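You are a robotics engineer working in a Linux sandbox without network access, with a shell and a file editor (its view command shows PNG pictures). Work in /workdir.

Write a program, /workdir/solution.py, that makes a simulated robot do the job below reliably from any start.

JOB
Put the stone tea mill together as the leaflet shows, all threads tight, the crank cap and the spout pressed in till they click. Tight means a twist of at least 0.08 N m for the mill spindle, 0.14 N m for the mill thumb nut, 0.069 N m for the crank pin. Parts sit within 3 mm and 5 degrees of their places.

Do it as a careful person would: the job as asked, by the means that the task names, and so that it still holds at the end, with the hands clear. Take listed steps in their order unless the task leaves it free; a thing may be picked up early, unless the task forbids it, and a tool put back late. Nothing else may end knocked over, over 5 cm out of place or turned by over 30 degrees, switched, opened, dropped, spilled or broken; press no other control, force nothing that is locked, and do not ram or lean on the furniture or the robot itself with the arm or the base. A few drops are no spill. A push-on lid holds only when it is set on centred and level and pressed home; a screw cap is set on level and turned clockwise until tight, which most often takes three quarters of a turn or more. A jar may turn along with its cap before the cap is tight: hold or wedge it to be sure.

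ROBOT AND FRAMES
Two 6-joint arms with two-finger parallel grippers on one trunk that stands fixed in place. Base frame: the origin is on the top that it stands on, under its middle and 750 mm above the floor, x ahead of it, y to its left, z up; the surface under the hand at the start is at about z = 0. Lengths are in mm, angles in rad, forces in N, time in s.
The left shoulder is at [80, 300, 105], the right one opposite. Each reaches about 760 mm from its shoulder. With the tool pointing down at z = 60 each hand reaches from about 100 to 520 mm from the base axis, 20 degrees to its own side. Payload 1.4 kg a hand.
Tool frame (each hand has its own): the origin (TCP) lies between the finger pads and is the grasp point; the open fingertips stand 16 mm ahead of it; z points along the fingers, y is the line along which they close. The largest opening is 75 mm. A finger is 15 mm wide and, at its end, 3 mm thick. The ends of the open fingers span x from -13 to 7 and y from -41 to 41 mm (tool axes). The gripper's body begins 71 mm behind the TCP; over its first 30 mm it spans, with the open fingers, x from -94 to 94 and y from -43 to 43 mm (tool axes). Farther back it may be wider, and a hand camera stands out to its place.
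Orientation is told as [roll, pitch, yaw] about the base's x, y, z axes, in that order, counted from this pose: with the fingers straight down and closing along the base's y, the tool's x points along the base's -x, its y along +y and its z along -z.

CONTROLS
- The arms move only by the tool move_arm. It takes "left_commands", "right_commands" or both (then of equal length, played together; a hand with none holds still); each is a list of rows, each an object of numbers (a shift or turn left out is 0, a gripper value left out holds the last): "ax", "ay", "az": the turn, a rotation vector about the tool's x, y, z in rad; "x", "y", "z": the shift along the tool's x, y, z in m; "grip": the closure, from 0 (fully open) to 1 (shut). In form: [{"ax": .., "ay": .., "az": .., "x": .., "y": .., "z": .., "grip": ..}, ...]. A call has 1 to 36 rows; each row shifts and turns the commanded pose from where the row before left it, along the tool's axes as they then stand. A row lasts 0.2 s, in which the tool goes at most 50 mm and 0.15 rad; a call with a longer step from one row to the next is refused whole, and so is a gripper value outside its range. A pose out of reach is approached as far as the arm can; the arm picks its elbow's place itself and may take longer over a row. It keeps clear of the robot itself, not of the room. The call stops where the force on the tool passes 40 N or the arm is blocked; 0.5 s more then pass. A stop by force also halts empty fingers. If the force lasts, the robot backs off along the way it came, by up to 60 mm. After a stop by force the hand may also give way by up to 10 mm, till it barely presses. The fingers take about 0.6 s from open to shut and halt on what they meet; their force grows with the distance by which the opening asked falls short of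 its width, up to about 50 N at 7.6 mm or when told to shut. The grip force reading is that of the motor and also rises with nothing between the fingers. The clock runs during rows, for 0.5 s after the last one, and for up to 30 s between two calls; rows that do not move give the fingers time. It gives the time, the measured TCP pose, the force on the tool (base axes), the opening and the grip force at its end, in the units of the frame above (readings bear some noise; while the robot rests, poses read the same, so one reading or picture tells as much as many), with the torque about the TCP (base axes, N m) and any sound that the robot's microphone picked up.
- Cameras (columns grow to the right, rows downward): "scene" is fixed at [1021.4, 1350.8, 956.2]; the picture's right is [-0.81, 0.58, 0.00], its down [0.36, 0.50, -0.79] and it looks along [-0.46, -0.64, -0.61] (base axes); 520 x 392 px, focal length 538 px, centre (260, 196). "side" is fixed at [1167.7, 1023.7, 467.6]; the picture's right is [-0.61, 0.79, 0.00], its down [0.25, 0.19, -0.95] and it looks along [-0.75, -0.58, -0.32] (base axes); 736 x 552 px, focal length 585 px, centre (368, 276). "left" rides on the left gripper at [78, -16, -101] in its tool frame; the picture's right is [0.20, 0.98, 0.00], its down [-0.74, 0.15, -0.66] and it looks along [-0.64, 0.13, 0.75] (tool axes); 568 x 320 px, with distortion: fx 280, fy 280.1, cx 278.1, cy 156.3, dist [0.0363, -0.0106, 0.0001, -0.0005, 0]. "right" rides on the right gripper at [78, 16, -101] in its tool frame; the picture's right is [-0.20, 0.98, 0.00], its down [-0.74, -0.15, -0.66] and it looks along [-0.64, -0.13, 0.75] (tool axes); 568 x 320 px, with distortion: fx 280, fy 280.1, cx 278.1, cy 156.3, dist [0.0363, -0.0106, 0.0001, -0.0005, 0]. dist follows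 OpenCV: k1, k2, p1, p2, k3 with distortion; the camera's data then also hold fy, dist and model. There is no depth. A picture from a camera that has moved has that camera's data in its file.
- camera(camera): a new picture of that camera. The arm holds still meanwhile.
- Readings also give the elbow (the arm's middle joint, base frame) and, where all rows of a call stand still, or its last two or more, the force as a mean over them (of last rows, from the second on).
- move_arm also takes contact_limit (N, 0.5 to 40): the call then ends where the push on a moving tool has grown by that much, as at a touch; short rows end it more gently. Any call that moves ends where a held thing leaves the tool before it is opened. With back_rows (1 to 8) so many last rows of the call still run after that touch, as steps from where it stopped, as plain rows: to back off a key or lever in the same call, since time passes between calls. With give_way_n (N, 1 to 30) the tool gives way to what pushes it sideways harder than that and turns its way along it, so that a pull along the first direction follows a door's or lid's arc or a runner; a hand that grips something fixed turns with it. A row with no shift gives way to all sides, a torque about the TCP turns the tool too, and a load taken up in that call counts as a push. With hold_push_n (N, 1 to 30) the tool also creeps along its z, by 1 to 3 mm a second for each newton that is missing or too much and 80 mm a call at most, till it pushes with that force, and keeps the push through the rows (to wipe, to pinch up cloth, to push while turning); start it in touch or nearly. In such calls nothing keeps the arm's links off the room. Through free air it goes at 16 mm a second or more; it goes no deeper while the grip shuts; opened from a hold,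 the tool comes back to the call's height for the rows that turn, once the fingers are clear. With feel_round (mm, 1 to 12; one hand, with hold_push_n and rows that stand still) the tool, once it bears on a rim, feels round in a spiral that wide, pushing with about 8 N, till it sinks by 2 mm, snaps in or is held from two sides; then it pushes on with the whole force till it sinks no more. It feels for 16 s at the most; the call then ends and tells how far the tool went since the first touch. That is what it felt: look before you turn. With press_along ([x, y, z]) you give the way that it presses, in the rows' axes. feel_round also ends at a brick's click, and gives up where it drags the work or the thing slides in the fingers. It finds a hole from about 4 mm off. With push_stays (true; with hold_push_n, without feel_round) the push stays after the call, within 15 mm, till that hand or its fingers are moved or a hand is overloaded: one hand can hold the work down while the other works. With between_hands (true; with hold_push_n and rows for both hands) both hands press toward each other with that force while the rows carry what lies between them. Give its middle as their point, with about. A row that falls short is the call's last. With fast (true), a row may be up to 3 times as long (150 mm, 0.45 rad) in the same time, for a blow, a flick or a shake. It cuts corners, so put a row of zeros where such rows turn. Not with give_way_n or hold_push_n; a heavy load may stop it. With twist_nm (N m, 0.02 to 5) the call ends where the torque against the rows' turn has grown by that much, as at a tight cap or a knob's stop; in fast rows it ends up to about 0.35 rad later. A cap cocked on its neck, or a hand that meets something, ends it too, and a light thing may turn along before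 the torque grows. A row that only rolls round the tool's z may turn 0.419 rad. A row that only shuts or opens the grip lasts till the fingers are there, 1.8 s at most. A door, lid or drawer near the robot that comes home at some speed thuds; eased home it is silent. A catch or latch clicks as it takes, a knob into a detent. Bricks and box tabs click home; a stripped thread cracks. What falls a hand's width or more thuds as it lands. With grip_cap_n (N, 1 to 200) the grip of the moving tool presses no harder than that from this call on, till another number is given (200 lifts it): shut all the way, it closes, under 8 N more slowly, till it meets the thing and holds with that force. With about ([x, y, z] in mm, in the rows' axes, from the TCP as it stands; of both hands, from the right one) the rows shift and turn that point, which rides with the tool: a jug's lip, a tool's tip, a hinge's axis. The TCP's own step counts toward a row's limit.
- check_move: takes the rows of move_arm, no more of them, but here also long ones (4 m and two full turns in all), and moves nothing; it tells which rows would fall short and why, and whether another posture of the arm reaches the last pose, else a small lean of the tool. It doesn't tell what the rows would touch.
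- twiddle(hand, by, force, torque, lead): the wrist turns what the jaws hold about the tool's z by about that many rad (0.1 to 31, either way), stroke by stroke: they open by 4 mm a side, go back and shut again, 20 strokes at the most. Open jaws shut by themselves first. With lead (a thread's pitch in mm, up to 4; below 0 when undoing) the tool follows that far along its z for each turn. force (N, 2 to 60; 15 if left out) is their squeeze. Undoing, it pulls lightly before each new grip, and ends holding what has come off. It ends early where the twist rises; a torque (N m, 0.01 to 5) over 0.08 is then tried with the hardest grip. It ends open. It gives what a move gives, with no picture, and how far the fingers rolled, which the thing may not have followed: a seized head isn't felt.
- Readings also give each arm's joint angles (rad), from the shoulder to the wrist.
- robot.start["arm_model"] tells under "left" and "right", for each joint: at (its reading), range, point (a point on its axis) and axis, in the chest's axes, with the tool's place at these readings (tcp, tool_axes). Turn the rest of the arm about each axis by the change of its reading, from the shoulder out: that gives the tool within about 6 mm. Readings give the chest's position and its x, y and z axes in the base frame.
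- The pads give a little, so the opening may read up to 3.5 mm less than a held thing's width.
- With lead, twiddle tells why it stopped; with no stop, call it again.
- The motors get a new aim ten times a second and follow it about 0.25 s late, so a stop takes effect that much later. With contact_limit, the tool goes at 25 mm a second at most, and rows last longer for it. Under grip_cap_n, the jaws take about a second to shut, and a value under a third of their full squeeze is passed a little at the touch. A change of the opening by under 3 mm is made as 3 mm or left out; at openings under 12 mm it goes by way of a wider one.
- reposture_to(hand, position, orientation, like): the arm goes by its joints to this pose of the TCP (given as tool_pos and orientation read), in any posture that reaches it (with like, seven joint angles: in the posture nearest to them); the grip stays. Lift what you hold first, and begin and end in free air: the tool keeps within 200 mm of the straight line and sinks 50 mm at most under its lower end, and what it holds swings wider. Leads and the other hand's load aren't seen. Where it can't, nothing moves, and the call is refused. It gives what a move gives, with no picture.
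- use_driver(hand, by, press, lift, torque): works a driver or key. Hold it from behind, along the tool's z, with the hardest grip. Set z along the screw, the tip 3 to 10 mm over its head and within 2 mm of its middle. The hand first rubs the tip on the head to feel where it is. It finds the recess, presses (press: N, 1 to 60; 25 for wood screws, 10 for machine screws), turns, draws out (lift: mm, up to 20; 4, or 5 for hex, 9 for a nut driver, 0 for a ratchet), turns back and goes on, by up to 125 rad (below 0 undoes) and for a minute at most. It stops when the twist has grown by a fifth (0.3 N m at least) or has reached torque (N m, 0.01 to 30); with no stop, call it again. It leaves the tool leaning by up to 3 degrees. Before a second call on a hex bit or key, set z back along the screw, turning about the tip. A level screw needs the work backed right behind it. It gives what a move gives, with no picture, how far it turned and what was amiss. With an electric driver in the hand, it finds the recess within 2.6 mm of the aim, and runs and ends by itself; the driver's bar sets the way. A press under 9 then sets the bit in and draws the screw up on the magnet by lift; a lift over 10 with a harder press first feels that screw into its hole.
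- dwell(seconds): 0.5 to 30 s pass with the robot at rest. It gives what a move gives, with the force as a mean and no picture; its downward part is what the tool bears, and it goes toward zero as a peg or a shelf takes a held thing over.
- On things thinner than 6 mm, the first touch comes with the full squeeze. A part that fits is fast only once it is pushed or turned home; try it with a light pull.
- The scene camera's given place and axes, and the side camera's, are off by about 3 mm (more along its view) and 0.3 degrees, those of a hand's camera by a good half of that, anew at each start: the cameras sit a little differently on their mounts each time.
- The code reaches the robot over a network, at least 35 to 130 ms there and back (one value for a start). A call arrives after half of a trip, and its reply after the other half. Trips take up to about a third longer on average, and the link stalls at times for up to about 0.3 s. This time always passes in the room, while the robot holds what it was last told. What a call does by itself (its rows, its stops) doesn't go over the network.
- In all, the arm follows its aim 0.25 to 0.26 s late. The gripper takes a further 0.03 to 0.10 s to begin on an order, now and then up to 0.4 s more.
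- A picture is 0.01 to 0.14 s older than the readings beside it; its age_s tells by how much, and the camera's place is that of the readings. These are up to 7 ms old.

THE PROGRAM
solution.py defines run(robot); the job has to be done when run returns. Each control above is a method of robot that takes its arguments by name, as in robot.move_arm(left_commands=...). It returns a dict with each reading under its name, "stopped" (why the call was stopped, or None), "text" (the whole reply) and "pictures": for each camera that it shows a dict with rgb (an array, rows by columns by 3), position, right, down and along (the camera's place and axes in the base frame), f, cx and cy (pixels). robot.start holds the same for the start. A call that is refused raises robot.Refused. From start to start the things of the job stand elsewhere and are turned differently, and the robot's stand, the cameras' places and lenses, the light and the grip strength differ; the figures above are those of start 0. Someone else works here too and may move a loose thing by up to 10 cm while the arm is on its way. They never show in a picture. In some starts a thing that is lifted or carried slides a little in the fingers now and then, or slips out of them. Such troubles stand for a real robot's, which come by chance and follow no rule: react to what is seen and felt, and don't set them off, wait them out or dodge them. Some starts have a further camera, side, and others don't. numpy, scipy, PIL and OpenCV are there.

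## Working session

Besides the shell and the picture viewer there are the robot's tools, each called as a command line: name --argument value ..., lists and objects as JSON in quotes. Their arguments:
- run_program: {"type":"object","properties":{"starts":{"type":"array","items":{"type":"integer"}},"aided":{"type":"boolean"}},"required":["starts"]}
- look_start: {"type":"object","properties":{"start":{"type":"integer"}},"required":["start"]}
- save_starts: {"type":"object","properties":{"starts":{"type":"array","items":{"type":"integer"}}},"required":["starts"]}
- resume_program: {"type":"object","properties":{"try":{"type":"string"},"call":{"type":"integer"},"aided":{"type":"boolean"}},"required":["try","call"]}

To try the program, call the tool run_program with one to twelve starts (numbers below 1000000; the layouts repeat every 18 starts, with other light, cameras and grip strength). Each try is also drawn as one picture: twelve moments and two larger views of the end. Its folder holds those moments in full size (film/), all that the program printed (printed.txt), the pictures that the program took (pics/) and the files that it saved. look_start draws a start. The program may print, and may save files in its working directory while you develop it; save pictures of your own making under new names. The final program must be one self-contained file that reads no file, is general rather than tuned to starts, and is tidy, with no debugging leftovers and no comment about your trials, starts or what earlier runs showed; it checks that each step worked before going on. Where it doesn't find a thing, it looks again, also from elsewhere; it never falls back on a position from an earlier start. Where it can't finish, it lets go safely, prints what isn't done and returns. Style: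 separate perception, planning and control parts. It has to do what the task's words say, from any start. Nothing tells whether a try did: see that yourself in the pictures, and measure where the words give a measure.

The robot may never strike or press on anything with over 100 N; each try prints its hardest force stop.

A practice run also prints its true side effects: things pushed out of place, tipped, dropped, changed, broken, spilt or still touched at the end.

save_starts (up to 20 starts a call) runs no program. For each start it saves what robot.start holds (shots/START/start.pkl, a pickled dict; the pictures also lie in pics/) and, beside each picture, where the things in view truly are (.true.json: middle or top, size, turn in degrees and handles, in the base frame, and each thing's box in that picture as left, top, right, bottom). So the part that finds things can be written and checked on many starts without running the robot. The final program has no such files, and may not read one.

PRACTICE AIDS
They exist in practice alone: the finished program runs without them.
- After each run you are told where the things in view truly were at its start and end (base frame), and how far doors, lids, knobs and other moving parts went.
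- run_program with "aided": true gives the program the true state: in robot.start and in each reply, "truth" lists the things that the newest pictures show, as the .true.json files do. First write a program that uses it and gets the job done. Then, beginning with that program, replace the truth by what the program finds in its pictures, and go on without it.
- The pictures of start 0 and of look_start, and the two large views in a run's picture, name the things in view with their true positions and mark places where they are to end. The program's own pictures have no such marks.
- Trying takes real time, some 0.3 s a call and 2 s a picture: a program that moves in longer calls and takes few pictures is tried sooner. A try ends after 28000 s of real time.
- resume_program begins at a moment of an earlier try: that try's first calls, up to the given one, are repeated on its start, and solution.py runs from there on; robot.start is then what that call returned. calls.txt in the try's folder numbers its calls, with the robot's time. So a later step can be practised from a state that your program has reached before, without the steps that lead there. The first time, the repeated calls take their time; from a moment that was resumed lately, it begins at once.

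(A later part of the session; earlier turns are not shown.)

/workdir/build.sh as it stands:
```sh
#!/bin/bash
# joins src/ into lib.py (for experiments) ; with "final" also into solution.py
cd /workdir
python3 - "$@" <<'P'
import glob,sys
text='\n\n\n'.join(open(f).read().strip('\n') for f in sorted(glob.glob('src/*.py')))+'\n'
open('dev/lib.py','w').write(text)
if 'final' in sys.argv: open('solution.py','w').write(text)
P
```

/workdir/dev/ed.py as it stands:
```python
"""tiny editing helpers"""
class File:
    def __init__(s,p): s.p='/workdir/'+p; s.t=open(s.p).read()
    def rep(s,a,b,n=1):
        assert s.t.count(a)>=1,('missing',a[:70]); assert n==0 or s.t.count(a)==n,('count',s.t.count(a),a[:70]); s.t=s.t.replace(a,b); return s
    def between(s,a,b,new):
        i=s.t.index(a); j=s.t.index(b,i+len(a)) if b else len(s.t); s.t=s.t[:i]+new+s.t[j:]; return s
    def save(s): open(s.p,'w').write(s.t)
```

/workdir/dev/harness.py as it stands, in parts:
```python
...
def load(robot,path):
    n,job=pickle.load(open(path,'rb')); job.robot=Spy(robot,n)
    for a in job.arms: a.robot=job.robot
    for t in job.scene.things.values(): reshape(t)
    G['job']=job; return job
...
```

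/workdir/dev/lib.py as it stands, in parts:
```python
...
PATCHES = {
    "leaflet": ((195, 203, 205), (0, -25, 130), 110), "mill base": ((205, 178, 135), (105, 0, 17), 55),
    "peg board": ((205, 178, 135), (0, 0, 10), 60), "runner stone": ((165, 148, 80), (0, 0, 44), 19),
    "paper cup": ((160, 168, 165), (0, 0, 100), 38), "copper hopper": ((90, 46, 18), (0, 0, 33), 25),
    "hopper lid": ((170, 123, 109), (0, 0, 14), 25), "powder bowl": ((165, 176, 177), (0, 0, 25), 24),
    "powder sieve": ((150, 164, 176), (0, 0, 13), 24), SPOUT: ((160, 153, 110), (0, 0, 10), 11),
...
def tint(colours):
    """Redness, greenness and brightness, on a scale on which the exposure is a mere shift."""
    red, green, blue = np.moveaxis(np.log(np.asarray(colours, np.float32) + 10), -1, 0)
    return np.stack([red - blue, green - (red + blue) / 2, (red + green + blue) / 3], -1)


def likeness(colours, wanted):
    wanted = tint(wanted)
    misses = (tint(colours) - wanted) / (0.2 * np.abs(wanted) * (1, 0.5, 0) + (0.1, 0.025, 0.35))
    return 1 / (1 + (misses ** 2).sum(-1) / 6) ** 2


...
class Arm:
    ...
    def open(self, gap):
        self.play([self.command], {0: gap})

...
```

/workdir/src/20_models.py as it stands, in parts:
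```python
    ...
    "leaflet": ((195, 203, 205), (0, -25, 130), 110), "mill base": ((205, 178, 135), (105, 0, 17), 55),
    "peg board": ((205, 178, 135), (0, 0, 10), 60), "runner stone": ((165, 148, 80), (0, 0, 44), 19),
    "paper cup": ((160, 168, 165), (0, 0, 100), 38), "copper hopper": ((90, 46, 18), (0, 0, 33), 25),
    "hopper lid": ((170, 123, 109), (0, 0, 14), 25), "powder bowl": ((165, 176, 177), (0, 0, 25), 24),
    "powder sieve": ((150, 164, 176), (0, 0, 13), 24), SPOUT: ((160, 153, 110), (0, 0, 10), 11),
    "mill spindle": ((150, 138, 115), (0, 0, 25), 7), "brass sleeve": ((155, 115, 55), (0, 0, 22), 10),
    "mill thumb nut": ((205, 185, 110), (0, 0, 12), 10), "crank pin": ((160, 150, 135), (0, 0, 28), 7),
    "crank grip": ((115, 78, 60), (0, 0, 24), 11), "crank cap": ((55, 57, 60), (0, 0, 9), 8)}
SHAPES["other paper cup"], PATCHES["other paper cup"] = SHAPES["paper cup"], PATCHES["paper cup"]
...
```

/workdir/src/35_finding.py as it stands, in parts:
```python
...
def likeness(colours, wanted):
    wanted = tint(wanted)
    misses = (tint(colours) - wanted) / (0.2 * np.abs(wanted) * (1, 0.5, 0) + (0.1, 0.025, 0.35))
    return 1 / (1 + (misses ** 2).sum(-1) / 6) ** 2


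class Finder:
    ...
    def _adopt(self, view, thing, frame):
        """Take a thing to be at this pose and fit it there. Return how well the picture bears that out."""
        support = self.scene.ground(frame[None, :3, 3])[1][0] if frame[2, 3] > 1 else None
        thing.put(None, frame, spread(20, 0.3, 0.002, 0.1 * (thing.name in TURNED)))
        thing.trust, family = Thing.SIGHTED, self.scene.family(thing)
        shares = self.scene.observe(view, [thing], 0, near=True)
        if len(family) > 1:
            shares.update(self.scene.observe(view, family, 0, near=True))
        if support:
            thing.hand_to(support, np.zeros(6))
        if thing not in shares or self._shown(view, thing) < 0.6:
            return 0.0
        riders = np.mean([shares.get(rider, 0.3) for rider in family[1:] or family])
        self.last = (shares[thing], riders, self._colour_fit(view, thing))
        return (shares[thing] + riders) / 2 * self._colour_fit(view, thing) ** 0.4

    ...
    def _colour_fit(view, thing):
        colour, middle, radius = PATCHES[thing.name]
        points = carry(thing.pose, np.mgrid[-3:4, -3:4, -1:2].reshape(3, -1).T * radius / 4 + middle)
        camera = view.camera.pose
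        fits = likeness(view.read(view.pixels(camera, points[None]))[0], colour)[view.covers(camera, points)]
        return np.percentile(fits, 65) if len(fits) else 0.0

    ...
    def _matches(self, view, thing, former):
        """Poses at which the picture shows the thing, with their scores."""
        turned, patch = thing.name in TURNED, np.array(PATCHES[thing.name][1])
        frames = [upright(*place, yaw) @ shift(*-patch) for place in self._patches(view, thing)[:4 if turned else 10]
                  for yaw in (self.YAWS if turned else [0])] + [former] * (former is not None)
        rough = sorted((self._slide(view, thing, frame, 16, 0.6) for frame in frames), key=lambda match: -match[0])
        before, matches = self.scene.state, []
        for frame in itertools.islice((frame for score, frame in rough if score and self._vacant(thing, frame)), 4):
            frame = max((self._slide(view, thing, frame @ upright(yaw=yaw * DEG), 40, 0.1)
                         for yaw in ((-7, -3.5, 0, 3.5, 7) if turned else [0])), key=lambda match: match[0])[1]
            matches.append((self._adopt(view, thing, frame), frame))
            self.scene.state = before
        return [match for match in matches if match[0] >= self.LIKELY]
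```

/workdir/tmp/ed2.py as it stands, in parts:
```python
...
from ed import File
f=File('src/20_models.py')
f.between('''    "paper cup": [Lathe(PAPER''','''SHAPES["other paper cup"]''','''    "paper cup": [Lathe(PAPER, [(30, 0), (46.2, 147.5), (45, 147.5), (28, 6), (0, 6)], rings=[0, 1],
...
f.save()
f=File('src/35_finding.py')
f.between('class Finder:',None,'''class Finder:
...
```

View /workdir/tmp/crops.jpg

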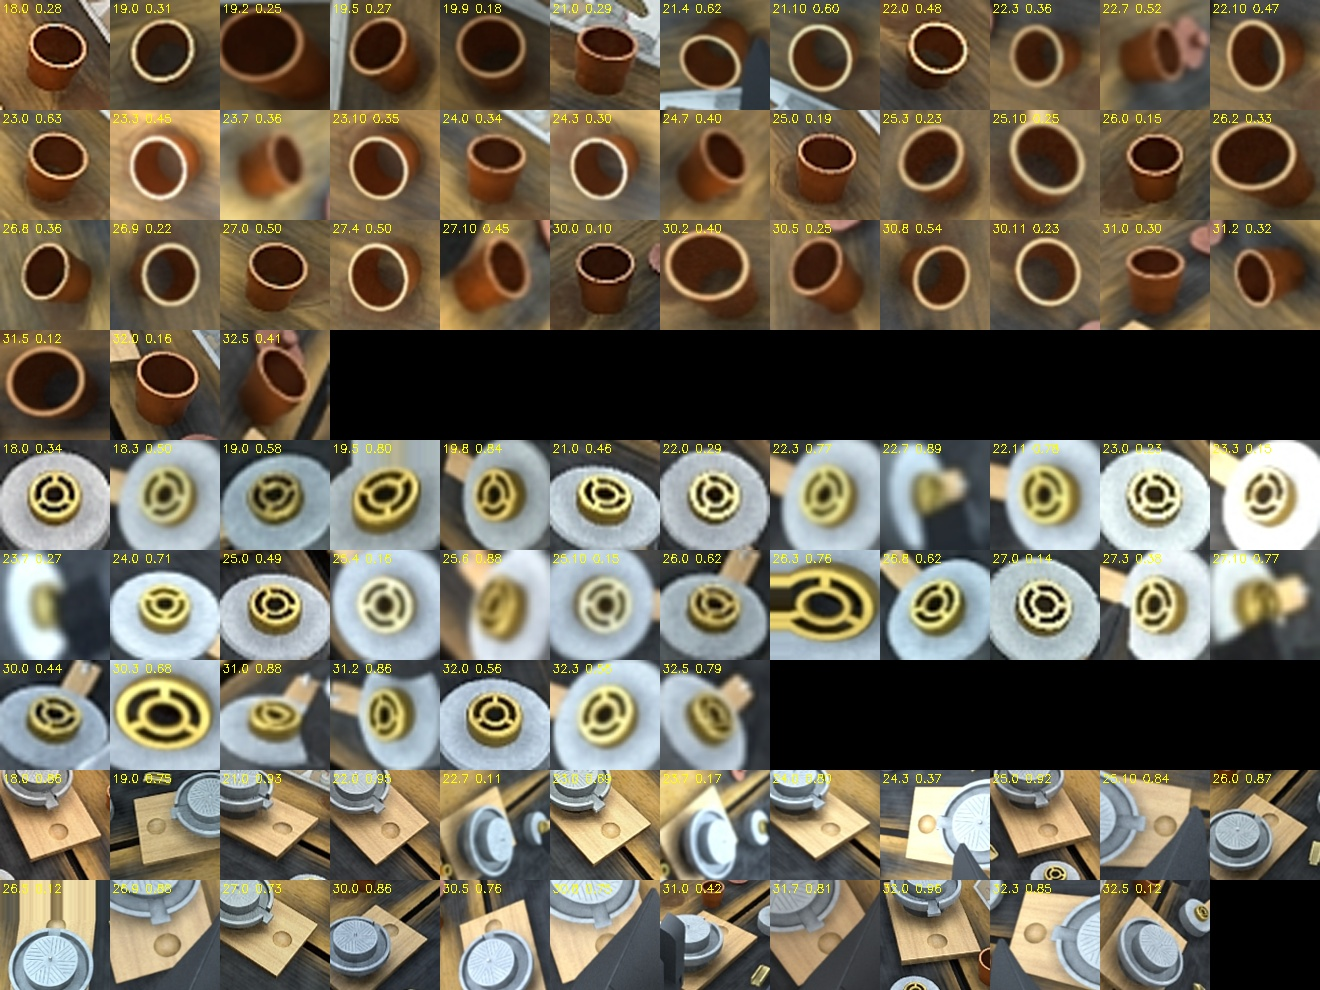

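```bash
cd /workdir && cat > tmp/d5.py <<'E'
import sys; sys.path.insert(0,'/workdir/dev')
from dv import *
from scipy.optimize import minimize
S=pickle.load(open('tmp/coloursS.pkl','rb'))
for n,L in S.items():
    L=[c for s,i,c in L if len(c)>20]
    if len(L)<5: continue
    f=lambda w: np.array([np.percentile(likeness(c,np.clip(w,0,255)),65) for c in L])
    r=minimize(lambda w:-np.log(f(w)).mean(),PATCHES[n][0],method='Nelder-Mead')
    T=tint(np.vstack(L))
    print(n,len(L),PATCHES[n][0],np.percentile(f(PATCHES[n][0]),(0,20,50)),'->',r.x.round(),np.percentile(f(r.x),(0,20,50)),np.percentile(T,(20,50,80),axis=0).T.ravel())
E
python3 tmp/d5.py
```

```text
leaflet 8 (195, 203, 205) [0.86 0.89 0.91] -> [216. 225. 225.] [0.91 0.93 0.95] [-0.07 -0.03 -0.    0.01  0.02  0.03  5.15  5.38  5.47]
mill base 23 (205, 178, 135) [0.11 0.39 0.8 ] -> [217. 192. 149.] [0.12 0.43 0.79] [-0.14  0.33  0.44  0.02  0.06  0.08  5.02  5.25  5.39]
peg board 16 (205, 178, 135) [0.05 0.7  0.87] -> [206. 179. 136.] [0.05 0.73 0.86] [0.31 0.39 0.46 0.04 0.06 0.08 4.99 5.18 5.33]
runner stone 31 (165, 148, 80) [0.14 0.29 0.58] -> [161. 149.  91.] [0.24 0.47 0.66] [0.32 0.51 0.68 0.12 0.18 0.24 4.49 4.88 5.15]
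paper cup 24 (160, 168, 165) [0.65 0.74 0.85] -> [154. 163. 161.] [0.67 0.75 0.83] [-0.08 -0.03  0.01  0.02  0.03  0.05  4.95  5.14  5.29]
copper hopper 39 (90, 46, 18) [0.1  0.23 0.33] -> [65. 32. 13.] [0.19 0.33 0.46] [ 0.57  1.09  1.3  -0.02  0.02  0.06  3.55  3.83  4.44]
hopper lid 37 (170, 123, 109) [0.65 0.87 0.91] -> [172. 124. 110.] [0.66 0.87 0.91] [ 0.35  0.42  0.5  -0.11 -0.1  -0.09  4.75  4.94  5.05]
powder bowl 36 (165, 176, 177) [0.62 0.77 0.91] -> [165. 177. 178.] [0.61 0.79 0.9 ] [-0.11 -0.06 -0.02  0.02  0.03  0.04  5.08  5.25  5.39]
powder sieve 30 (150, 164, 176) [0.56 0.75 0.9 ] -> [150. 166. 179.] [0.53 0.8  0.87] [-0.21 -0.15 -0.1   0.    0.01  0.02  5.    5.19  5.35]
bamboo spout 38 (160, 153, 110) [0.49 0.7  0.81] -> [164. 156. 109.] [0.5  0.72 0.84] [0.3  0.38 0.45 0.12 0.14 0.17 4.81 5.03 5.22]
mill spindle 34 (150, 138, 115) [0.09 0.28 0.45] -> [148. 125.  90.] [0.06 0.28 0.8 ] [0.06 0.43 0.54 0.02 0.07 0.09 4.73 4.87 5.08]
brass sleeve 35 (155, 115, 55) [0.02 0.24 0.4 ] -> [156. 119.  55.] [0.02 0.2  0.39] [0.54 0.97 1.45 0.14 0.23 0.35 4.21 4.56 4.91]
mill thumb nut 34 (205, 185, 110) [0.08 0.53 0.68] -> [224. 207. 123.] [0.07 0.57 0.77] [0.34 0.54 0.71 0.14 0.2  0.25 5.03 5.29 5.43]
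crank pin 35 (160, 150, 135) [0.1  0.17 0.39] -> [157. 138. 108.] [0.07 0.48 0.76] [0.07 0.32 0.45 0.02 0.05 0.07 4.76 4.95 5.23]
crank grip 36 (115, 78, 60) [0.06 0.46 0.55] -> [113.  72.  54.] [0.05 0.53 0.63] [ 0.42  0.62  0.78 -0.1  -0.08 -0.04  4.19  4.4   4.81]
crank cap 37 (55, 57, 60) [0.31 0.51 0.64] -> [79. 81. 84.] [0.39 0.62 0.78] [-0.12 -0.03  0.12 -0.01  0.    0.02  4.28  4.52  4.69]
other paper cup 18 (160, 168, 165) [0.66 0.74 0.9 ] -> [160. 168. 164.] [0.64 0.75 0.89] [-0.07 -0.01  0.03  0.02  0.03  0.04  5.    5.14  5.28]
```

```bash
cd /workdir && cat > tmp/e1.py <<'E'
import sys; sys.path.insert(0,'/workdir/dev')
from ed import File
f=File('src/20_models.py')
f.rep('"runner stone": ((165, 148, 80), (0, 0, 44), 19)','"runner stone": ((172, 182, 192), (0, 0, 31), 48)')
f.rep('((90, 46, 18), (0, 0, 33), 25)','((72, 35, 14), (0, 0, 33), 25)')
f.rep('((150, 138, 115), (0, 0, 25), 7)','((148, 128, 98), (0, 0, 25), 7)')
f.rep('((160, 150, 135), (0, 0, 28), 7)','((157, 140, 113), (0, 0, 28), 7)')
f.rep('((205, 185, 110), (0, 0, 12), 10)','((215, 196, 116), (0, 0, 12), 10)')
f.rep('((55, 57, 60), (0, 0, 9), 8)','((70, 72, 75), (0, 0, 9), 8)')
f.save()
f=File('src/35_finding.py')
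f.rep('(0.2 * np.abs(wanted) * (1, 0.5, 0) + (0.1, 0.025, 0.35))','(0.25 * np.abs(wanted) * (1, 0.6, 0) + (0.1, 0.03, 0.35))')
f.rep('self._colour_fit(view, thing) ** 0.4','self._colour_fit(view, thing) ** min(0.35, 14 / thing.size)')
f.save()
E
python3 tmp/e1.py && ./build.sh && (OMP_NUM_THREADS=1 timeout 560 python3 tmp/d3.py runner > tmp/o1.txt & OMP_NUM_THREADS=1 timeout 560 python3 tmp/d3.py hopper,base > tmp/o2.txt; wait; cat tmp/o1.txt tmp/o2.txt)
```

```text
runner  scene n12  missed [(18, 0), (19, 0), (21, 0), (22, 0), (23, 0), (24, 0), (25, 0), (26, 0), (30, 0), (31, 0), (32, 0)] score[0.78 0.78 0.78] share[0.91 0.91 0.91] riders[0.79 0.79 0.79] colour[0.72 0.72 0.72]
runner  far   n10  missed [(31, 2)] score[0.59 0.77 0.78] share[0.61 0.75 0.82] riders[0.78 0.81 0.84] colour[0.39 0.62 0.84]
runner  near  n5   missed [(26, 3)] score[0.71 0.79 0.86] share[0.78 0.81 0.87] riders[0.7  0.81 0.89] colour[0.87 0.89 0.91]
   false [(32, 5, 0.64, 0, 0.86), (22, 7, 0.62, 1, 0.78), (30, 3, 0.61, 0, 0.95), (21, 0, 0.6, 1701, -1.0), (26, 3, 0.6, 0, -1.0), (22, 3, 0.6, 1, 0.79)]
hopper  scene n12  missed [] score[0.48 0.52 0.67] share[0.7  0.78 0.83] riders[0.7  0.78 0.83] colour[0.25 0.38 0.49]
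hopper  far   n15  missed [] score[0.32 0.54 0.64] share[0.44 0.66 0.83] riders[0.44 0.66 0.83] colour[0.33 0.43 0.59]
hopper  near  n13  missed [] score[0.64 0.7  0.77] share[0.94 0.97 0.99] riders[0.94 0.97 0.99] colour[0.29 0.38 0.51]
   false [(18, 0, 0.33, 1425, 0.77), (30, 0, 0.25, 300, 0.48), (21, 0, 0.25, 985, 0.51), (24, 0, 0.24, 57, 0.64), (23, 0, 0.24, 1204, 0.7), (30, 2, 0.23, 715, 0.93)]
base    scene n12  missed [] score[0.59 0.91 0.93] share[0.63 0.92 0.94] riders[0.63 0.92 0.94] colour[0.48 0.81 0.89]
base    far   n4   missed [(23, 7)] score[0.75 0.77 0.8 ] share[0.88 0.9  0.92] riders[0.88 0.9  0.92] colour[0.15 0.15 0.16]
base    near  n8   missed [] score[0.81 0.9  0.93] share[0.93 0.94 0.96] riders[0.93 0.94 0.96] colour[0.15 0.57 0.82]
   false [(30, 8, 0.74, 0, 0.96), (32, 5, 0.71, 0, 0.8), (26, 9, 0.7, 0, 0.93), (25, 10, 0.69, 0, 0.92), (30, 0, 0.68, 0, 0.94), (32, 3, 0.67, 0, 0.95)]
```

```bash
cd /workdir && cat > tmp/e1.py <<'E'
import sys; sys.path.insert(0,'/workdir/dev')
from ed import File
f=File('src/20_models.py')
f.rep('"runner stone": ((172, 182, 192), (0, 0, 31), 48)','"runner stone": ((170, 156, 97), (0, 0, 44), 19)')
f.save()
f=File('src/35_finding.py')
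f.rep('[:4 if turned else 10]','[:4 if thing.size > 100 else 8]')
f.rep('min(0.35, 14 / thing.size)','min(0.3, 12 / thing.size)')
f.save()
E
python3 tmp/e1.py && ./build.sh && (OMP_NUM_THREADS=1 timeout 560 python3 tmp/d3.py runner > tmp/o1.txt & OMP_NUM_THREADS=1 timeout 560 python3 tmp/d2.py 18 19 21 22 23 24 > tmp/o2.txt; wait; cat tmp/o1.txt tmp/o2.txt)
```

```text
runner  scene n12  missed [(19, 0), (23, 0), (24, 0), (27, 0)] score[0.66 0.72 0.84] share[0.72 0.83 0.9 ] riders[0.59 0.78 0.9 ] colour[0.63 0.71 0.77]
runner  far   n10  missed [(23, 3)] score[0.65 0.73 0.79] share[0.61 0.74 0.81] riders[0.68 0.8  0.84] colour[0.61 0.7  0.78]
runner  near  n5   missed [(25, 10), (26, 3)] score[0.62 0.67 0.74] share[0.78 0.82 0.88] riders[0.7  0.78 0.9 ] colour[0.44 0.44 0.45]
   false [(25, 0, 0.7, 0, 0.88), (22, 0, 0.66, 0, 0.66), (32, 0, 0.62, 0, 0.91), (18, 0, 0.61, 0, 0.9), (22, 3, 0.61, 1, 0.79), (21, 0, 0.59, 0, 0.83)]
18  0 s leafl:!0.99 base:!0.96 board:!0.90 stone:?0.89 cup:?0.96 hoppe:?0.79 lid:?0.98 bowl:- sieve:?0.67 WRONG(512,137,0) spout:?0.61 cup:?0.85
18  1 l leafl:!0.99 base:!0.96 board:!0.90 stone:?0.89 cup:?0.96 hoppe:?0.79 lid:?0.98 bowl:- sieve:?0.67 WRONG(512,137,0) spout:?0.61 cup:!0.97
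18  2 l leafl:!0.99 base:!0.96 board:!0.90 stone:?0.89 cup:?0.96 hoppe:?0.79 lid:?0.98 bowl:?0.63 sieve:?0.91 spout:?0.61 cup:!0.97
18  3 l leafl:!0.99 base:!0.96 board:!0.90 stone:?0.77 cup:?0.96 hoppe:?0.79 lid:?0.92 bowl:?0.63 sieve:?0.91 spout:?0.91 cup:!0.97
18  4 l leafl:!0.99 base:!0.96 board:!0.90 stone:?0.77 cup:?0.96 hoppe:?0.67 lid:?0.92 bowl:?0.63 sieve:?0.91 spout:?0.91 cup:!0.97
18  6 r leafl:!0.99 base:!0.96 board:!0.90 stone:?0.77 cup:!0.91 hoppe:?0.67 lid:?0.92 bowl:?0.63 sieve:?0.91 spout:?0.91 cup:!0.97
18 10 l leafl:!0.99 base:!0.96 board:!0.90 stone:?0.77 cup:!0.91 hoppe:?0.67 lid:?0.92 bowl:?0.82 sieve:?0.94 spout:?0.75 cup:!0.97
   cpu 54
19  0 s leafl:!0.94 base:!0.91 board:!0.91 stone:- cup:?0.98 hoppe:?0.78 lid:?0.98 bowl:?0.53 WRONG(-62,361,0) sieve:?0.77 WRONG(57,130,0) spout:?0.60 WRONG(292,258,21) cup:?0.93 WRONG(210,693,0)
19  1 r leafl:!0.94 base:!0.91 board:!0.91 stone:- cup:?0.98 hoppe:?0.78 lid:?0.98 bowl:?0.89 sieve:- spout:?0.91 cup:?0.93 WRONG(212,693,0)
19  2 r leafl:!0.94 base:!0.91 board:!0.91 stone:- cup:?0.98 hoppe:?0.71 lid:?0.84 bowl:?0.89 sieve:- spout:?0.91 cup:?0.93 WRONG(209,693,0)
19  4 l leafl:!0.94 base:!0.91 board:!0.91 stone:- cup:!0.97 hoppe:?0.71 lid:?0.84 bowl:?0.89 sieve:- spout:?0.91 cup:!0.94 WRONG(222,681,0)
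19  5 l leafl:!0.94 base:!0.91 board:!0.91 stone:?0.57 WRONG(221,-291,48) cup:!0.97 hoppe:?0.67 lid:?0.77 bowl:?0.87 sieve:- spout:?0.82 cup:!0.94 WRONG(216,684,0)
19  6 l leafl:!0.94 base:!0.91 board:!0.91 stone:?0.57 WRONG(222,-291,48) cup:!0.97 hoppe:?0.67 lid:?0.77 bowl:?0.87 sieve:?0.88 spout:?0.82 cup:!0.94 WRONG(212,690,0)
19  7 l leafl:!0.94 base:!0.91 board:!0.91 stone:?0.57 WRONG(222,-291,48) cup:!0.97 hoppe:?0.67 lid:?0.77 bowl:?0.87 sieve:?0.88 spout:?0.82 cup:!0.94 WRONG(211,691,0)
19  8 l leafl:!0.94 base:!0.91 board:!0.91 stone:?0.70 cup:!0.97 hoppe:?0.67 lid:?0.77 bowl:?0.99 sieve:?0.88 spout:?0.76 cup:!0.94 WRONG(211,691,0)
19  9 r leafl:!0.94 base:!0.91 board:!0.91 stone:?0.70 cup:!0.97 hoppe:?0.68 lid:?0.91 bowl:?0.99 sieve:?0.88 spout:?0.79 cup:!0.94 WRONG(211,692,0)
19 10 r leafl:!0.94 base:!0.91 board:!0.91 stone:?0.70 cup:!0.97 hoppe:?0.68 lid:?0.91 bowl:!0.82 sieve:?0.65 spout:?0.79 cup:!0.94 WRONG(211,692,0)
   cpu 51
21  0 s leafl:?0.57 WRONG(-350,323,138) base:!0.93 board:!0.91 stone:?0.83 cup:?1.00 hoppe:?0.56 lid:?0.84 bowl:?0.72 sieve:?0.84 spout:?0.76 cup:?0.97
21  1 l leafl:?0.57 WRONG(-350,323,138) base:!0.93 board:!0.91 stone:?0.83 cup:!0.88 hoppe:?0.56 lid:?0.84 bowl:?0.72 sieve:!0.93 spout:?0.76 cup:?0.29 WRONG(376,-320,0)
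21  2 l leafl:?0.57 WRONG(-353,327,138) base:!0.93 board:!0.91 stone:?0.83 cup:!0.88 hoppe:?0.56 lid:?0.84 bowl:?0.78 sieve:!0.93 spout:?0.86 cup:?0.29
21  3 l leafl:?0.57 WRONG(-354,326,138) base:!0.93 board:!0.91 stone:?0.83 cup:!0.88 hoppe:?0.56 lid:?0.84 bowl:?0.78 sieve:!0.93 spout:?0.86 cup:?0.29
21  4 l leafl:?0.57 WRONG(-354,325,138) base:!0.93 board:!0.91 stone:?0.83 cup:!0.88 hoppe:!0.87 lid:?0.76 bowl:?0.78 sieve:!0.93 spout:?0.86 cup:?0.29
21  6 r leafl:?0.57 WRONG(-354,325,138) base:!0.93 board:!0.91 stone:?0.83 cup:!0.88 hoppe:!0.87 lid:?0.76 bowl:?0.78 sieve:!0.93 spout:?0.86 cup:!0.94
21  7 r leafl:?0.57 WRONG(-356,325,138) base:!0.93 board:!0.91 stone:?0.83 cup:!0.88 hoppe:!0.87 lid:?0.76 bowl:?0.75 sieve:!0.93 spout:?0.70 cup:!0.94
21  8 r leafl:?0.57 WRONG(-357,325,138) base:!0.93 board:!0.91 stone:?0.83 cup:!0.88 hoppe:!0.87 lid:?0.76 bowl:?0.75 sieve:!0.93 spout:?0.70 cup:!0.94
21 10 l leafl:?0.57 WRONG(-357,325,138) base:!0.93 board:!0.91 stone:?0.83 cup:!0.88 hoppe:!0.87 lid:!0.73 bowl:?0.75 sieve:!0.93 spout:?0.70 cup:!0.94
21 11 l leafl:?0.57 WRONG(-357,325,138) base:!0.93 board:!0.91 stone:?0.83 cup:!0.88 hoppe:!0.87 lid:!0.73 bowl:?0.86 sieve:!0.93 spout:?0.70 cup:!0.94
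   cpu 49
22  0 s leafl:!0.98 base:!0.92 board:!0.93 stone:?0.68 cup:?0.99 hoppe:?0.79 lid:?0.99 bowl:?0.70 sieve:?0.71 spout:?0.55 cup:?0.97
22  1 l leafl:!0.98 base:!0.92 board:!0.93 stone:?0.68 cup:?0.99 hoppe:?0.79 lid:?0.99 bowl:?0.70 sieve:?0.71 spout:?0.55 cup:!0.98
22  2 l leafl:!0.98 base:!0.92 board:!0.93 stone:?0.68 cup:?0.99 hoppe:?0.79 lid:?0.99 bowl:?0.98 sieve:?0.99 spout:?0.55 cup:!0.98
22  3 l leafl:!0.98 base:!0.92 board:!0.93 stone:?0.80 cup:?0.99 hoppe:?0.89 lid:?0.87 bowl:?0.98 sieve:?0.99 spout:?0.89 cup:!0.98
22  4 l leafl:!0.98 base:!0.92 board:!0.93 stone:?0.80 cup:!0.96 hoppe:?0.89 lid:?0.87 bowl:?0.77 sieve:?0.99 spout:?0.89 cup:!0.98
22  7 r leafl:!0.98 base:!0.92 board:!0.93 stone:?0.82 cup:!0.96 hoppe:?0.89 lid:?0.92 bowl:?0.77 sieve:?0.99 spout:?0.75 cup:!0.98
22 10 l leafl:!0.98 base:!0.92 board:!0.93 stone:?0.82 cup:!0.96 hoppe:!0.92 lid:?0.73 bowl:?0.77 sieve:?0.99 spout:?0.75 cup:!0.98
22 11 l leafl:!0.98 base:!0.92 board:!0.93 stone:?0.76 cup:!0.96 hoppe:!0.92 lid:?0.73 bowl:?0.77 sieve:?0.92 spout:?0.87 cup:!0.98
   cpu 50
23  0 s leafl:!0.93 base:!0.95 board:!0.89 stone:- cup:?0.95 hoppe:?0.71 lid:?0.88 bowl:?0.60 sieve:?0.70 spout:?0.76 cup:?0.93
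23  1 l leafl:!0.93 base:!0.95 board:!0.89 stone:- cup:?0.95 hoppe:?0.71 lid:?0.88 bowl:?0.60 sieve:?0.70 spout:?0.76 cup:!0.97
23  2 l leafl:!0.93 base:!0.95 board:!0.89 stone:- cup:?0.95 hoppe:?0.71 lid:?0.88 bowl:?0.79 sieve:?0.77 spout:?0.58 cup:!0.97
23  3 l leafl:!0.93 base:!0.95 board:!0.89 stone:?0.71 cup:?0.95 hoppe:?0.90 lid:?0.84 bowl:?0.79 sieve:?0.77 spout:?0.75 cup:!0.97
23  4 l leafl:!0.93 base:!0.95 board:!0.89 stone:?0.71 cup:!0.92 hoppe:?0.90 lid:?0.84 bowl:?0.79 sieve:?0.77 spout:?0.75 cup:!0.97
23  7 r leafl:!0.93 base:!0.95 board:!0.89 stone:?0.54 WRONG(364,815,99) cup:!0.92 hoppe:?0.90 lid:?0.86 bowl:?0.79 sieve:?0.77 spout:?0.52 cup:!0.97
23  8 r leafl:!0.93 base:!0.95 board:!0.89 stone:?0.54 WRONG(363,814,99) cup:!0.92 hoppe:?0.90 lid:?0.86 bowl:?0.79 sieve:?0.77 spout:?0.52 cup:!0.97
23 10 l leafl:!0.93 base:!0.95 board:!0.89 stone:?0.54 WRONG(363,814,99) cup:!0.92 hoppe:!0.89 lid:?0.76 bowl:?0.79 sieve:?0.77 spout:?0.52 cup:!0.97
23 11 r leafl:!0.93 base:!0.95 board:!0.89 stone:?0.54 WRONG(363,813,99) cup:!0.92 hoppe:!0.89 lid:?0.76 bowl:?0.51 sieve:?0.75 spout:?0.52 cup:!0.97
   cpu 43
24  0 s leafl:!0.92 base:!0.94 board:!0.92 stone:- cup:?0.99 hoppe:?0.66 lid:?0.82 bowl:?0.64 sieve:?0.66 WRONG(355,-869,0) spout:?0.58 cup:?0.92
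24  1 l leafl:!0.92 base:!0.94 board:!0.92 stone:- cup:?0.99 hoppe:?0.66 lid:?0.82 bowl:?0.64 sieve:?0.66 WRONG(355,-869,0) spout:?0.58 cup:!0.99
24  2 l leafl:!0.92 base:!0.94 board:!0.92 stone:- cup:?0.99 hoppe:?0.66 lid:?0.82 bowl:?0.86 sieve:?0.89 spout:?0.82 cup:!0.99
24  3 l leafl:!0.92 base:!0.94 board:!0.92 stone:- cup:?0.99 hoppe:?0.91 lid:?0.82 bowl:?0.86 sieve:?0.89 spout:?0.79 cup:!0.99
24  5 l leafl:!0.92 base:!0.94 board:!0.92 stone:- cup:!0.93 hoppe:?0.91 lid:?0.82 bowl:?0.86 sieve:?0.89 spout:?0.79 cup:!0.99
24  7 r leafl:!0.92 base:!0.94 board:!0.92 stone:- cup:!0.93 hoppe:?0.56 lid:?0.83 bowl:?0.86 sieve:?0.89 spout:?0.79 cup:!0.99
24 11 l leafl:!0.92 base:!0.94 board:!0.92 stone:- cup:!0.93 hoppe:?0.83 lid:?0.81 bowl:?0.86 sieve:?0.89 spout:?0.79 cup:!0.99
   cpu 42[ WARN:0@55.570] global loadsave.cpp:1063 imwrite_ Unsupported depth image for selected encoder is fallbacked to CV_8U.
```

```bash
cd /workdir && ls runs | tail -15; grep -h -o -E "(stopped|left the|slipp|heard)[^|]{0,100}" runs/013_*/log.txt | sed -E 's/[0-9.]+/N/g' | sort | uniq -c | sort -rn | head -20; cat dev/lg.sh; grep -h -E "TROUBLE" runs/013_*/log.txt
```

```text
012_start12
012_start13
012_start7
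013_start18
013_start19
013_start21
013_start22
013_start23
013_start24
013_start25
013_start26
013_start27
013_start30
013_start31
013_start32
     16 stopped in row N (right hand): the torque grew by the amount asked; the commanded pose is now the measured 
      8 stopped in row N (right hand): the torque grew by the amount asked; the commanded pose is now the measured
      8 stopped in row N (left hand): the torque grew by the amount asked; the commanded pose is now the measured o
      4 stopped in row N (left hand): the torque grew by the amount asked; the commanded pose is now the measured 
      3 stopped: out of reach call N
      3 heard: snap
      2 stopped: stopped in row N (left hand): the held thing left the tool; the commanded pose is now the measured
      2 stopped in row N (left hand): the held thing left the tool; the commanded pose is now the measured one stop
      2 left the tool; the commanded pose is now the measured one
      1 heard: thud, thud
      1 heard: thud
#!/bin/bash
# lg.sh RUN FROM TO : log lines by call number
awk -v a=${2:-0} -v b=${3:-99999} '{n=$1+0; if(n>0) c=n; if(c>=a&&c<=b) print}' /workdir/runs/$1/log.txt | sed -E 's/left_mean force.*//; s/ +/ /g; s/ cpu[0-9.]+//' | cut -c1-${4:-200}
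TROUBLE crank cap the crank cap isn't where it was call 570
TROUBLE bamboo spout the bamboo spout isn't where it was call 684
TROUBLE crank cap the crank cap isn't where it was call 597
TROUBLE powder sieve the right arm stopped: out of reach call 680
TROUBLE bamboo spout the left arm stopped: stopped in row 6 (left hand): the held thing left the tool; the commanded pose is now the measured one call 137
TROUBLE bamboo spout the bamboo spout isn't where it was call 119
TROUBLE powder sieve the left arm stopped: stopped in row 1 (left hand): the held thing left the tool; the commanded pose is now the measured one call 85
TROUBLE bamboo spout the bamboo spout isn't where it was call 130
TROUBLE bamboo spout the bamboo spout isn't where it was call 141
TROUBLE crank cap the crank cap isn't where it was call 554
TROUBLE bamboo spout the bamboo spout doesn't click call 722
TROUBLE crank cap the crank cap isn't where it was call 578
TROUBLE bamboo spout the bamboo spout isn't where it was call 134
TROUBLE mill spindle the right arm stopped: out of reach call 157
TROUBLE bamboo spout the left arm stopped: out of reach call 106
TROUBLE bamboo spout the bamboo spout isn't where it was call 727
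```

```bash
cd /workdir && for s in 19 26 30 25; do echo "--- $s"; awk '/===== 6/,/===== 7/' runs/013_start$s/log.txt | grep -v " look " | grep -E "set_on|press|TROUBLE|DONE" | cut -c1-150 | tail -26; done
```

```text
--- 19
 583 1004.0 r set_on.travel        n17 p(321,41,233) lag(-1.0,0.8,3.9) F(1,1,2) Tz-0.05 g18.9/29 rel(-0.7,-1.0,32.1)(0.3,-0.3)  
 593 1013.8 r set_on.slide         n4  p(321,42,208) lag(-1.5,2.4,4.9) F(2,0,3) Tz-0.01 g18.9/29 rel(-1.1,-0.6,6.0)(0.1,-0.0)  
 594 1014.8 r set_on.slide         n2  p(322,42,207) lag(-0.3,2.6,12.2) F(0,1,3) Tz0.01 g18.9/29 rel(-1.7,0.7,5.1)(1.1,-0.5)  
TROUBLE crank cap the crank cap isn't where it was call 597
--- 26
TROUBLE crank cap the crank cap isn't where it was call 578
--- 30
--- 25
 542  921.7 r set_on.travel        n18 p(321,-287,235) lag(1.4,-0.6,2.3) F(1,-0,2) Tz0.02 g18.5/30 rel(0.5,1.7,30.7)(-0.1,-0.8)  
 550  929.2 r set_on.slide         n5  p(319,-286,210) lag(1.5,-0.8,4.7) F(-0,-0,3) Tz0.00 g18.5/30 rel(-0.0,0.5,6.4)(-0.0,-1.0)  
 551  930.2 r set_on.slide         n2  p(320,-286,209) lag(2.0,-0.8,12.4) F(-1,1,8) Tz0.01 g18.5/30 rel(-0.2,1.5,5.7)(0.3,-2.5)  
TROUBLE crank cap the crank cap isn't where it was call 554
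```

```bash
cd /workdir && for s in 18 19 21 22 23 24 25 26 27 30 31 32; do echo "--- $s"; awk '/===== 11/,0' runs/013_start$s/log.txt | grep -v " look " | grep -E "set_on|press|TROUBLE|DONE|snap|thud" | sed -E 's/ +/ /g' | cut -c1-170 | tail -9; done; for s in 30 32 18; do echo "--- cap $s"; awk '/===== 6/,/===== 7/' runs/013_start$s/log.txt | grep -v " look " | sed -E 's/ +/ /g' | cut -c1-170 | tail -16; done
```

```text
--- 18
TROUBLE bamboo spout the bamboo spout isn't where it was call 684
--- 19
 730 1180.4 r press.go n3 p(308,-115,93) lag(-0.6,1.8,5.7) F(-0,0,4) Tz-0.01 g0.0/3 
 731 1181.6 r press n3 p(308,-116,92) lag(9.5,9.4,17.5) F(-1,-0,6) Tz0.00 g0.0/3 
 732 1182.9 r press n3 p(308,-116,90) lag(20.1,17.8,26.8) F(-1,-0,9) Tz0.00 g0.0/4 
 733 1184.1 r press n3 p(306,-115,89) lag(29.0,28.0,36.0) F(2,-0,13) Tz0.07 g0.0/3 
 734 1185.4 r press n3 p(305,-117,87) lag(39.7,35.3,43.3) F(1,1,16) Tz0.02 g0.0/3 heard: snap
 735 1187.8 r press n9 p(309,-116,90) lag(1.3,1.9,3.7) F(-0,0,3) Tz0.08 g0.0/3 
 736 1188.8 r press.slide n2 p(308,-118,104) lag(0.2,-0.3,-2.6) F(0,1,-2) Tz-0.01 g0.0/4 
 737 1189.9 r press.go n2 p(297,-123,131) lag(-0.5,2.2,-2.3) F(-1,-0,-1) Tz0.02 g0.0/4 
DONE bamboo spout call 737 t 1190 in mill (82.1,0.6,65.3) tilt 0.4 yaw 1 misfit (0.7,2.0,0.6) | truth ([313.0, -114.0, 73.0], 0, -94.0)
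--- 21
 124 206.0 l set_on.travel n32 p(279,559,110) lag(1.1,0.9,1.0) F(0,0,0) Tz0.02 g21.3/27 rel(0.7,-2.3,29.0)(0.3,10.0) 
 131 211.4 l set_on.slide n4 p(277,558,93) lag(-1.0,0.3,3.5) F(1,2,2) Tz-0.05 g21.3/28 rel(-1.9,-1.2,11.3)(0.4,10.0) 
 132 212.4 l set_on.slide n2 p(278,558,90) lag(-0.5,0.3,11.7) F(0,4,5) Tz-0.03 g21.4/28 rel(-2.0,-2.2,8.2)(0.2,10.5) 
 137 217.0 l press.travel n20 p(264,555,129) lag(-5.7,7.8,-5.0) F(-1,-2,-2) Tz0.01 g3.0/0 stopped in row 6 (left hand): the held thing left the tool; the commanded pose i
TROUBLE bamboo spout the left arm stopped: stopped in row 6 (left hand): the held thing left the tool; the commanded pose is now the measured one call 137
--- 22
 107 173.1 l set_on.travel n19 p(276,638,115) lag(0.4,0.0,4.7) F(0,1,1) Tz-0.01 g21.4/28 rel(-0.6,-4.8,35.4)(-0.6,24.8) 
 115 179.6 l set_on.slide n4 p(275,639,95) lag(-0.8,-0.4,-0.9) F(-0,1,1) Tz-0.03 g21.4/27 rel(-0.4,-3.9,15.1)(0.5,24.0) 
 116 180.8 l set_on.slide n3 p(275,638,92) lag(-1.0,-0.7,8.3) F(-1,5,6) Tz-0.06 g21.4/28 rel(-0.9,-4.5,12.1)(0.5,25.1) 
TROUBLE bamboo spout the bamboo spout isn't where it was call 119
--- 23
 118 201.2 l set_on.travel n34 p(273,636,113) lag(0.4,1.1,3.1) F(1,3,1) Tz-0.02 g21.2/26 rel(1.5,-3.5,32.4)(-0.9,19.9) 
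 126 207.0 l set_on.slide n4 p(274,636,93) lag(-0.2,-0.3,1.7) F(0,2,2) Tz0.01 g21.2/27 rel(0.9,-3.9,13.0)(0.6,19.8) 
 127 208.0 l set_on.slide n2 p(275,635,90) lag(0.7,-0.5,9.3) F(1,5,4) Tz-0.01 g21.2/26 rel(0.5,-5.3,9.5)(0.5,20.8) 
TROUBLE bamboo spout the bamboo spout isn't where it was call 130
--- 24
 127 208.1 l set_on.travel n30 p(300,657,111) lag(1.3,0.8,1.1) F(-1,-5,-2) Tz0.00 g21.3/26 rel(0.5,-5.2,31.8)(-0.4,24.5) 
 134 213.9 l set_on.slide n4 p(299,657,93) lag(2.0,0.3,2.3) F(0,1,1) Tz-0.04 g21.3/27 rel(1.0,-4.0,13.3)(0.3,24.1) 
 135 215.0 l set_on.slide n2 p(300,657,92) lag(2.1,0.1,12.4) F(-0,3,5) Tz0.03 g21.3/25 rel(0.7,-4.8,12.9)(0.3,25.0) 
 140 222.6 l press.travel n18 p(281,644,128) lag(-0.4,1.9,-1.0) F(-1,-4,-2) Tz0.02 g0.0/0 
TROUBLE bamboo spout the bamboo spout isn't where it was call 141
--- 25
 715 1119.9 r press n2 p(289,-447,90) lag(27.9,-5.4,32.5) F(1,0,19) Tz0.00 g0.0/1 
 716 1120.9 r press n2 p(289,-446,87) lag(32.8,-5.0,35.9) F(2,1,22) Tz-0.03 g0.0/1 
 717 1121.7 r press n1 p(288,-445,86) lag(37.9,-5.2,39.8) F(1,0,26) Tz-0.02 g0.0/1 
 718 1122.5 r press n1 p(288,-445,85) lag(42.9,-5.9,44.8) F(1,-1,29) Tz0.00 g0.0/1 
 719 1123.3 r press n1 p(288,-446,85) lag(47.9,-6.8,49.6) F(2,1,33) Tz0.02 g0.0/2 
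 720 1125.8 r press n9 p(292,-445,92) lag(7.5,-3.2,2.5) F(2,-2,2) Tz0.03 g0.0/2 
 721 1126.8 r press.slide n2 p(288,-441,106) lag(3.9,0.4,-3.5) F(-2,1,-2) Tz0.04 g0.0/1 
 722 1127.8 r press.go n2 p(278,-450,133) lag(4.4,-0.1,-3.6) F(-1,2,-1) Tz0.05 g0.0/1 
TROUBLE bamboo spout the bamboo spout doesn't click call 722
--- 26
 713 1080.8 r press.go n3 p(290,-185,94) lag(4.9,1.4,8.0) F(-0,-0,5) Tz0.03 g0.0/0 
 714 1081.7 r press n2 p(290,-186,93) lag(15.3,5.8,16.9) F(-1,-0,8) Tz0.00 g0.0/0 
 715 1082.8 r press n2 p(289,-185,92) lag(25.4,12.3,24.6) F(-2,-2,12) Tz0.03 g0.0/0 
 716 1083.7 r press n2 p(289,-185,91) lag(35.4,18.0,31.0) F(1,-1,15) Tz0.03 g0.0/0 
 717 1084.7 r press n2 p(287,-186,89) lag(45.1,22.7,35.7) F(5,-4,25) Tz0.04 g0.0/0 heard: snap
 718 1087.0 r press n8 p(290,-184,91) lag(6.4,2.7,5.9) F(2,0,2) Tz0.01 g0.0/0 
 719 1088.0 r press.slide n2 p(285,-186,103) lag(1.7,1.0,-2.6) F(-0,-0,-1) Tz0.01 g0.0/0 
 720 1089.0 r press.go n2 p(275,-195,130) lag(1.8,-0.4,-2.0) F(-1,1,-2) Tz-0.04 g0.0/0 
DONE bamboo spout call 720 t 1089 in mill (81.5,0.4,65.3) tilt 0.3 yaw 1 misfit (1.1,2.0,0.1) | truth ([294.0, -184.0, 73.0], 0, -93.0)
--- 27
 122 191.0 l set_on.travel n29 p(305,640,116) lag(2.0,2.8,5.3) F(0,2,0) Tz0.01 g21.3/28 rel(3.4,-5.2,35.8)(-0.9,24.7) 
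 130 196.9 l set_on.slide n4 p(304,638,93) lag(0.5,0.4,-0.2) F(1,2,2) Tz0.00 g21.3/27 rel(0.7,-4.0,13.3)(0.4,24.2) 
 131 197.8 l set_on.slide n2 p(304,638,92) lag(0.5,0.2,9.9) F(-1,4,6) Tz-0.05 g21.3/28 rel(0.5,-4.3,12.7)(-0.1,24.8) 
TROUBLE bamboo spout the bamboo spout isn't where it was call 134
--- 30
--- 31
TROUBLE bamboo spout the left arm stopped: out of reach call 106
--- 32
 716 1156.7 l set_on.travel n15 p(291,571,111) lag(-1.4,-0.0,-0.1) F(1,3,1) Tz0.02 g21.3/26 rel(0.3,-2.4,30.4)(-0.8,24.3) 
 723 1162.4 l set_on.slide n4 p(293,570,95) lag(-2.2,0.1,3.9) F(-0,-1,0) Tz0.02 g21.3/27 rel(-0.1,-4.2,14.2)(-0.2,24.4) 
 724 1163.5 l set_on.slide n2 p(292,570,93) lag(-2.6,0.2,12.8) F(-1,4,6) Tz-0.03 g21.3/26 rel(-0.3,-4.2,12.1)(0.1,25.4) 
TROUBLE bamboo spout the bamboo spout isn't where it was call 727
--- cap 30
--- cap 32
 574 992.4 l press.travel n7 p(254,377,251) lag(-0.4,-1.5,-1.2) F(-1,-0,-1) Tz0.00 g0.0/30 
 576 994.0 l press.go n2 p(266,384,229) lag(-0.8,-2.0,1.6) F(1,-0,0) Tz-0.03 g0.0/31 
 577 994.8 l settle.slide n1 p(267,386,227) lag(-1.1,-1.6,0.5) F(-0,-1,0) Tz0.00 g0.0/30 
 578 996.3 l press.go n4 p(269,387,218) lag(1.3,-0.1,6.5) F(-0,-1,3) Tz0.03 g0.0/31 
 579 997.4 l press n2 p(269,387,218) lag(10.5,3.5,15.9) F(-2,0,8) Tz-0.01 g0.0/30 
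 580 998.5 l press n2 p(270,386,215) lag(21.3,6.7,22.3) F(-2,-1,8) Tz-0.02 g0.0/30 
 581 999.5 l press n2 p(270,385,215) lag(30.7,9.9,30.1) F(-0,0,13) Tz-0.03 g0.0/30 
 582 1000.6 l press n2 p(270,384,214) lag(40.5,12.9,36.6) F(-1,-0,17) Tz-0.01 g0.0/30 
 583 1001.6 l press n2 p(268,383,211) lag(49.3,16.1,40.7) F(-1,0,19) Tz0.00 g0.0/31 
 584 1002.6 l press n2 p(268,382,210) lag(58.7,19.7,44.6) F(-1,-0,22) Tz0.02 g0.0/30 heard: snap
 585 1005.4 l press n10 p(269,387,217) lag(3.7,2.3,6.7) F(1,-0,5) Tz0.02 g0.0/30 
 586 1006.4 l press.slide n2 p(265,385,228) lag(-0.4,0.3,-1.1) F(-1,-1,-1) Tz0.00 g0.0/31 
 587 1007.5 l press.go n2 p(251,378,251) lag(0.2,-0.1,-2.9) F(-1,1,-2) Tz-0.04 g0.0/31 
DONE crank cap call 587 t 1008 in mill (-77.7,8.4,183.5) tilt 1.4 yaw 30 misfit (2.2,0.8,1.4) | truth ([274.0, 389.0, 191.0], 0, 115.0)
SAVED s6 call 587 t 1007.5
===== 7 copper hopper
--- cap 18
 555 947.8 l reach_for.go n1 p(398,323,34) lag(2.6,-0.6,4.2) F(-0,-0,1) Tz-0.02 g44.0/0 
 556 948.6 l reach_for.go n1 p(399,323,28) lag(1.5,-1.2,4.0) F(-2,1,3) Tz-0.05 g44.0/0 
 557 950.3 l pick.close n1 p(400,323,28) lag(2.7,-1.5,4.4) F(-0,-0,1) Tz-0.02 g19.2/29 
 558 951.9 l bring.pick n5 p(397,323,37) lag(-0.5,-1.0,-2.3) F(-1,-1,-1) Tz0.01 g19.2/29 
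 559 952.9 l pick.go n2 p(400,324,59) lag(-0.6,0.3,-1.9) F(1,0,-1) Tz0.04 g19.2/29 
 562 957.7 l put_down.travel n12 p(298,175,52) lag(3.2,-0.5,2.4) F(0,-1,0) Tz-0.03 g19.2/29 
 564 959.9 l put_down.go n2 p(289,180,28) lag(3.6,0.5,0.3) F(1,-1,-0) Tz0.04 g19.2/29 
 565 961.1 l put_down.slide n3 p(289,178,20) lag(3.4,-0.5,1.8) F(0,-0,0) Tz0.03 g19.2/29 
 566 962.1 l let_go.open n1 p(290,178,20) lag(4.0,-0.9,1.4) F(-0,-0,0) Tz-0.01 g34.0/0 
 567 963.5 l let_go.go n4 p(273,187,64) lag(2.8,-0.7,-0.8) F(0,0,-1) Tz-0.06 g34.0/0 
 569 965.7 l reach_for.travel n6 p(269,189,84) lag(3.3,-3.9,2.0) F(2,-0,0) Tz-0.01 g44.0/0 
TROUBLE crank cap the crank cap isn't where it was call 570
SAVED trouble call 570 t 965.7
 571 967.0 l let_go.open n1 p(269,189,84) lag(3.6,-3.5,1.9) F(1,-1,0) Tz0.00 g44.0/0 
 572 968.4 l let_go.go n4 p(248,201,127) lag(1.3,-1.5,0.4) F(0,0,-1) Tz0.02 g44.0/0 
===== 7 copper hopper
```

```bash
cd /workdir && python3 -c "
import cv2,numpy as np
ims=[cv2.imread(f'tmp/gap{s}.png') for s in (18,19,21,22,23,24)]
cv2.imwrite('tmp/gaps.png',np.vstack([np.hstack(ims[:2]),np.hstack(ims[2:4]),np.hstack(ims[4:])]))"
```

```text
(no output)
```

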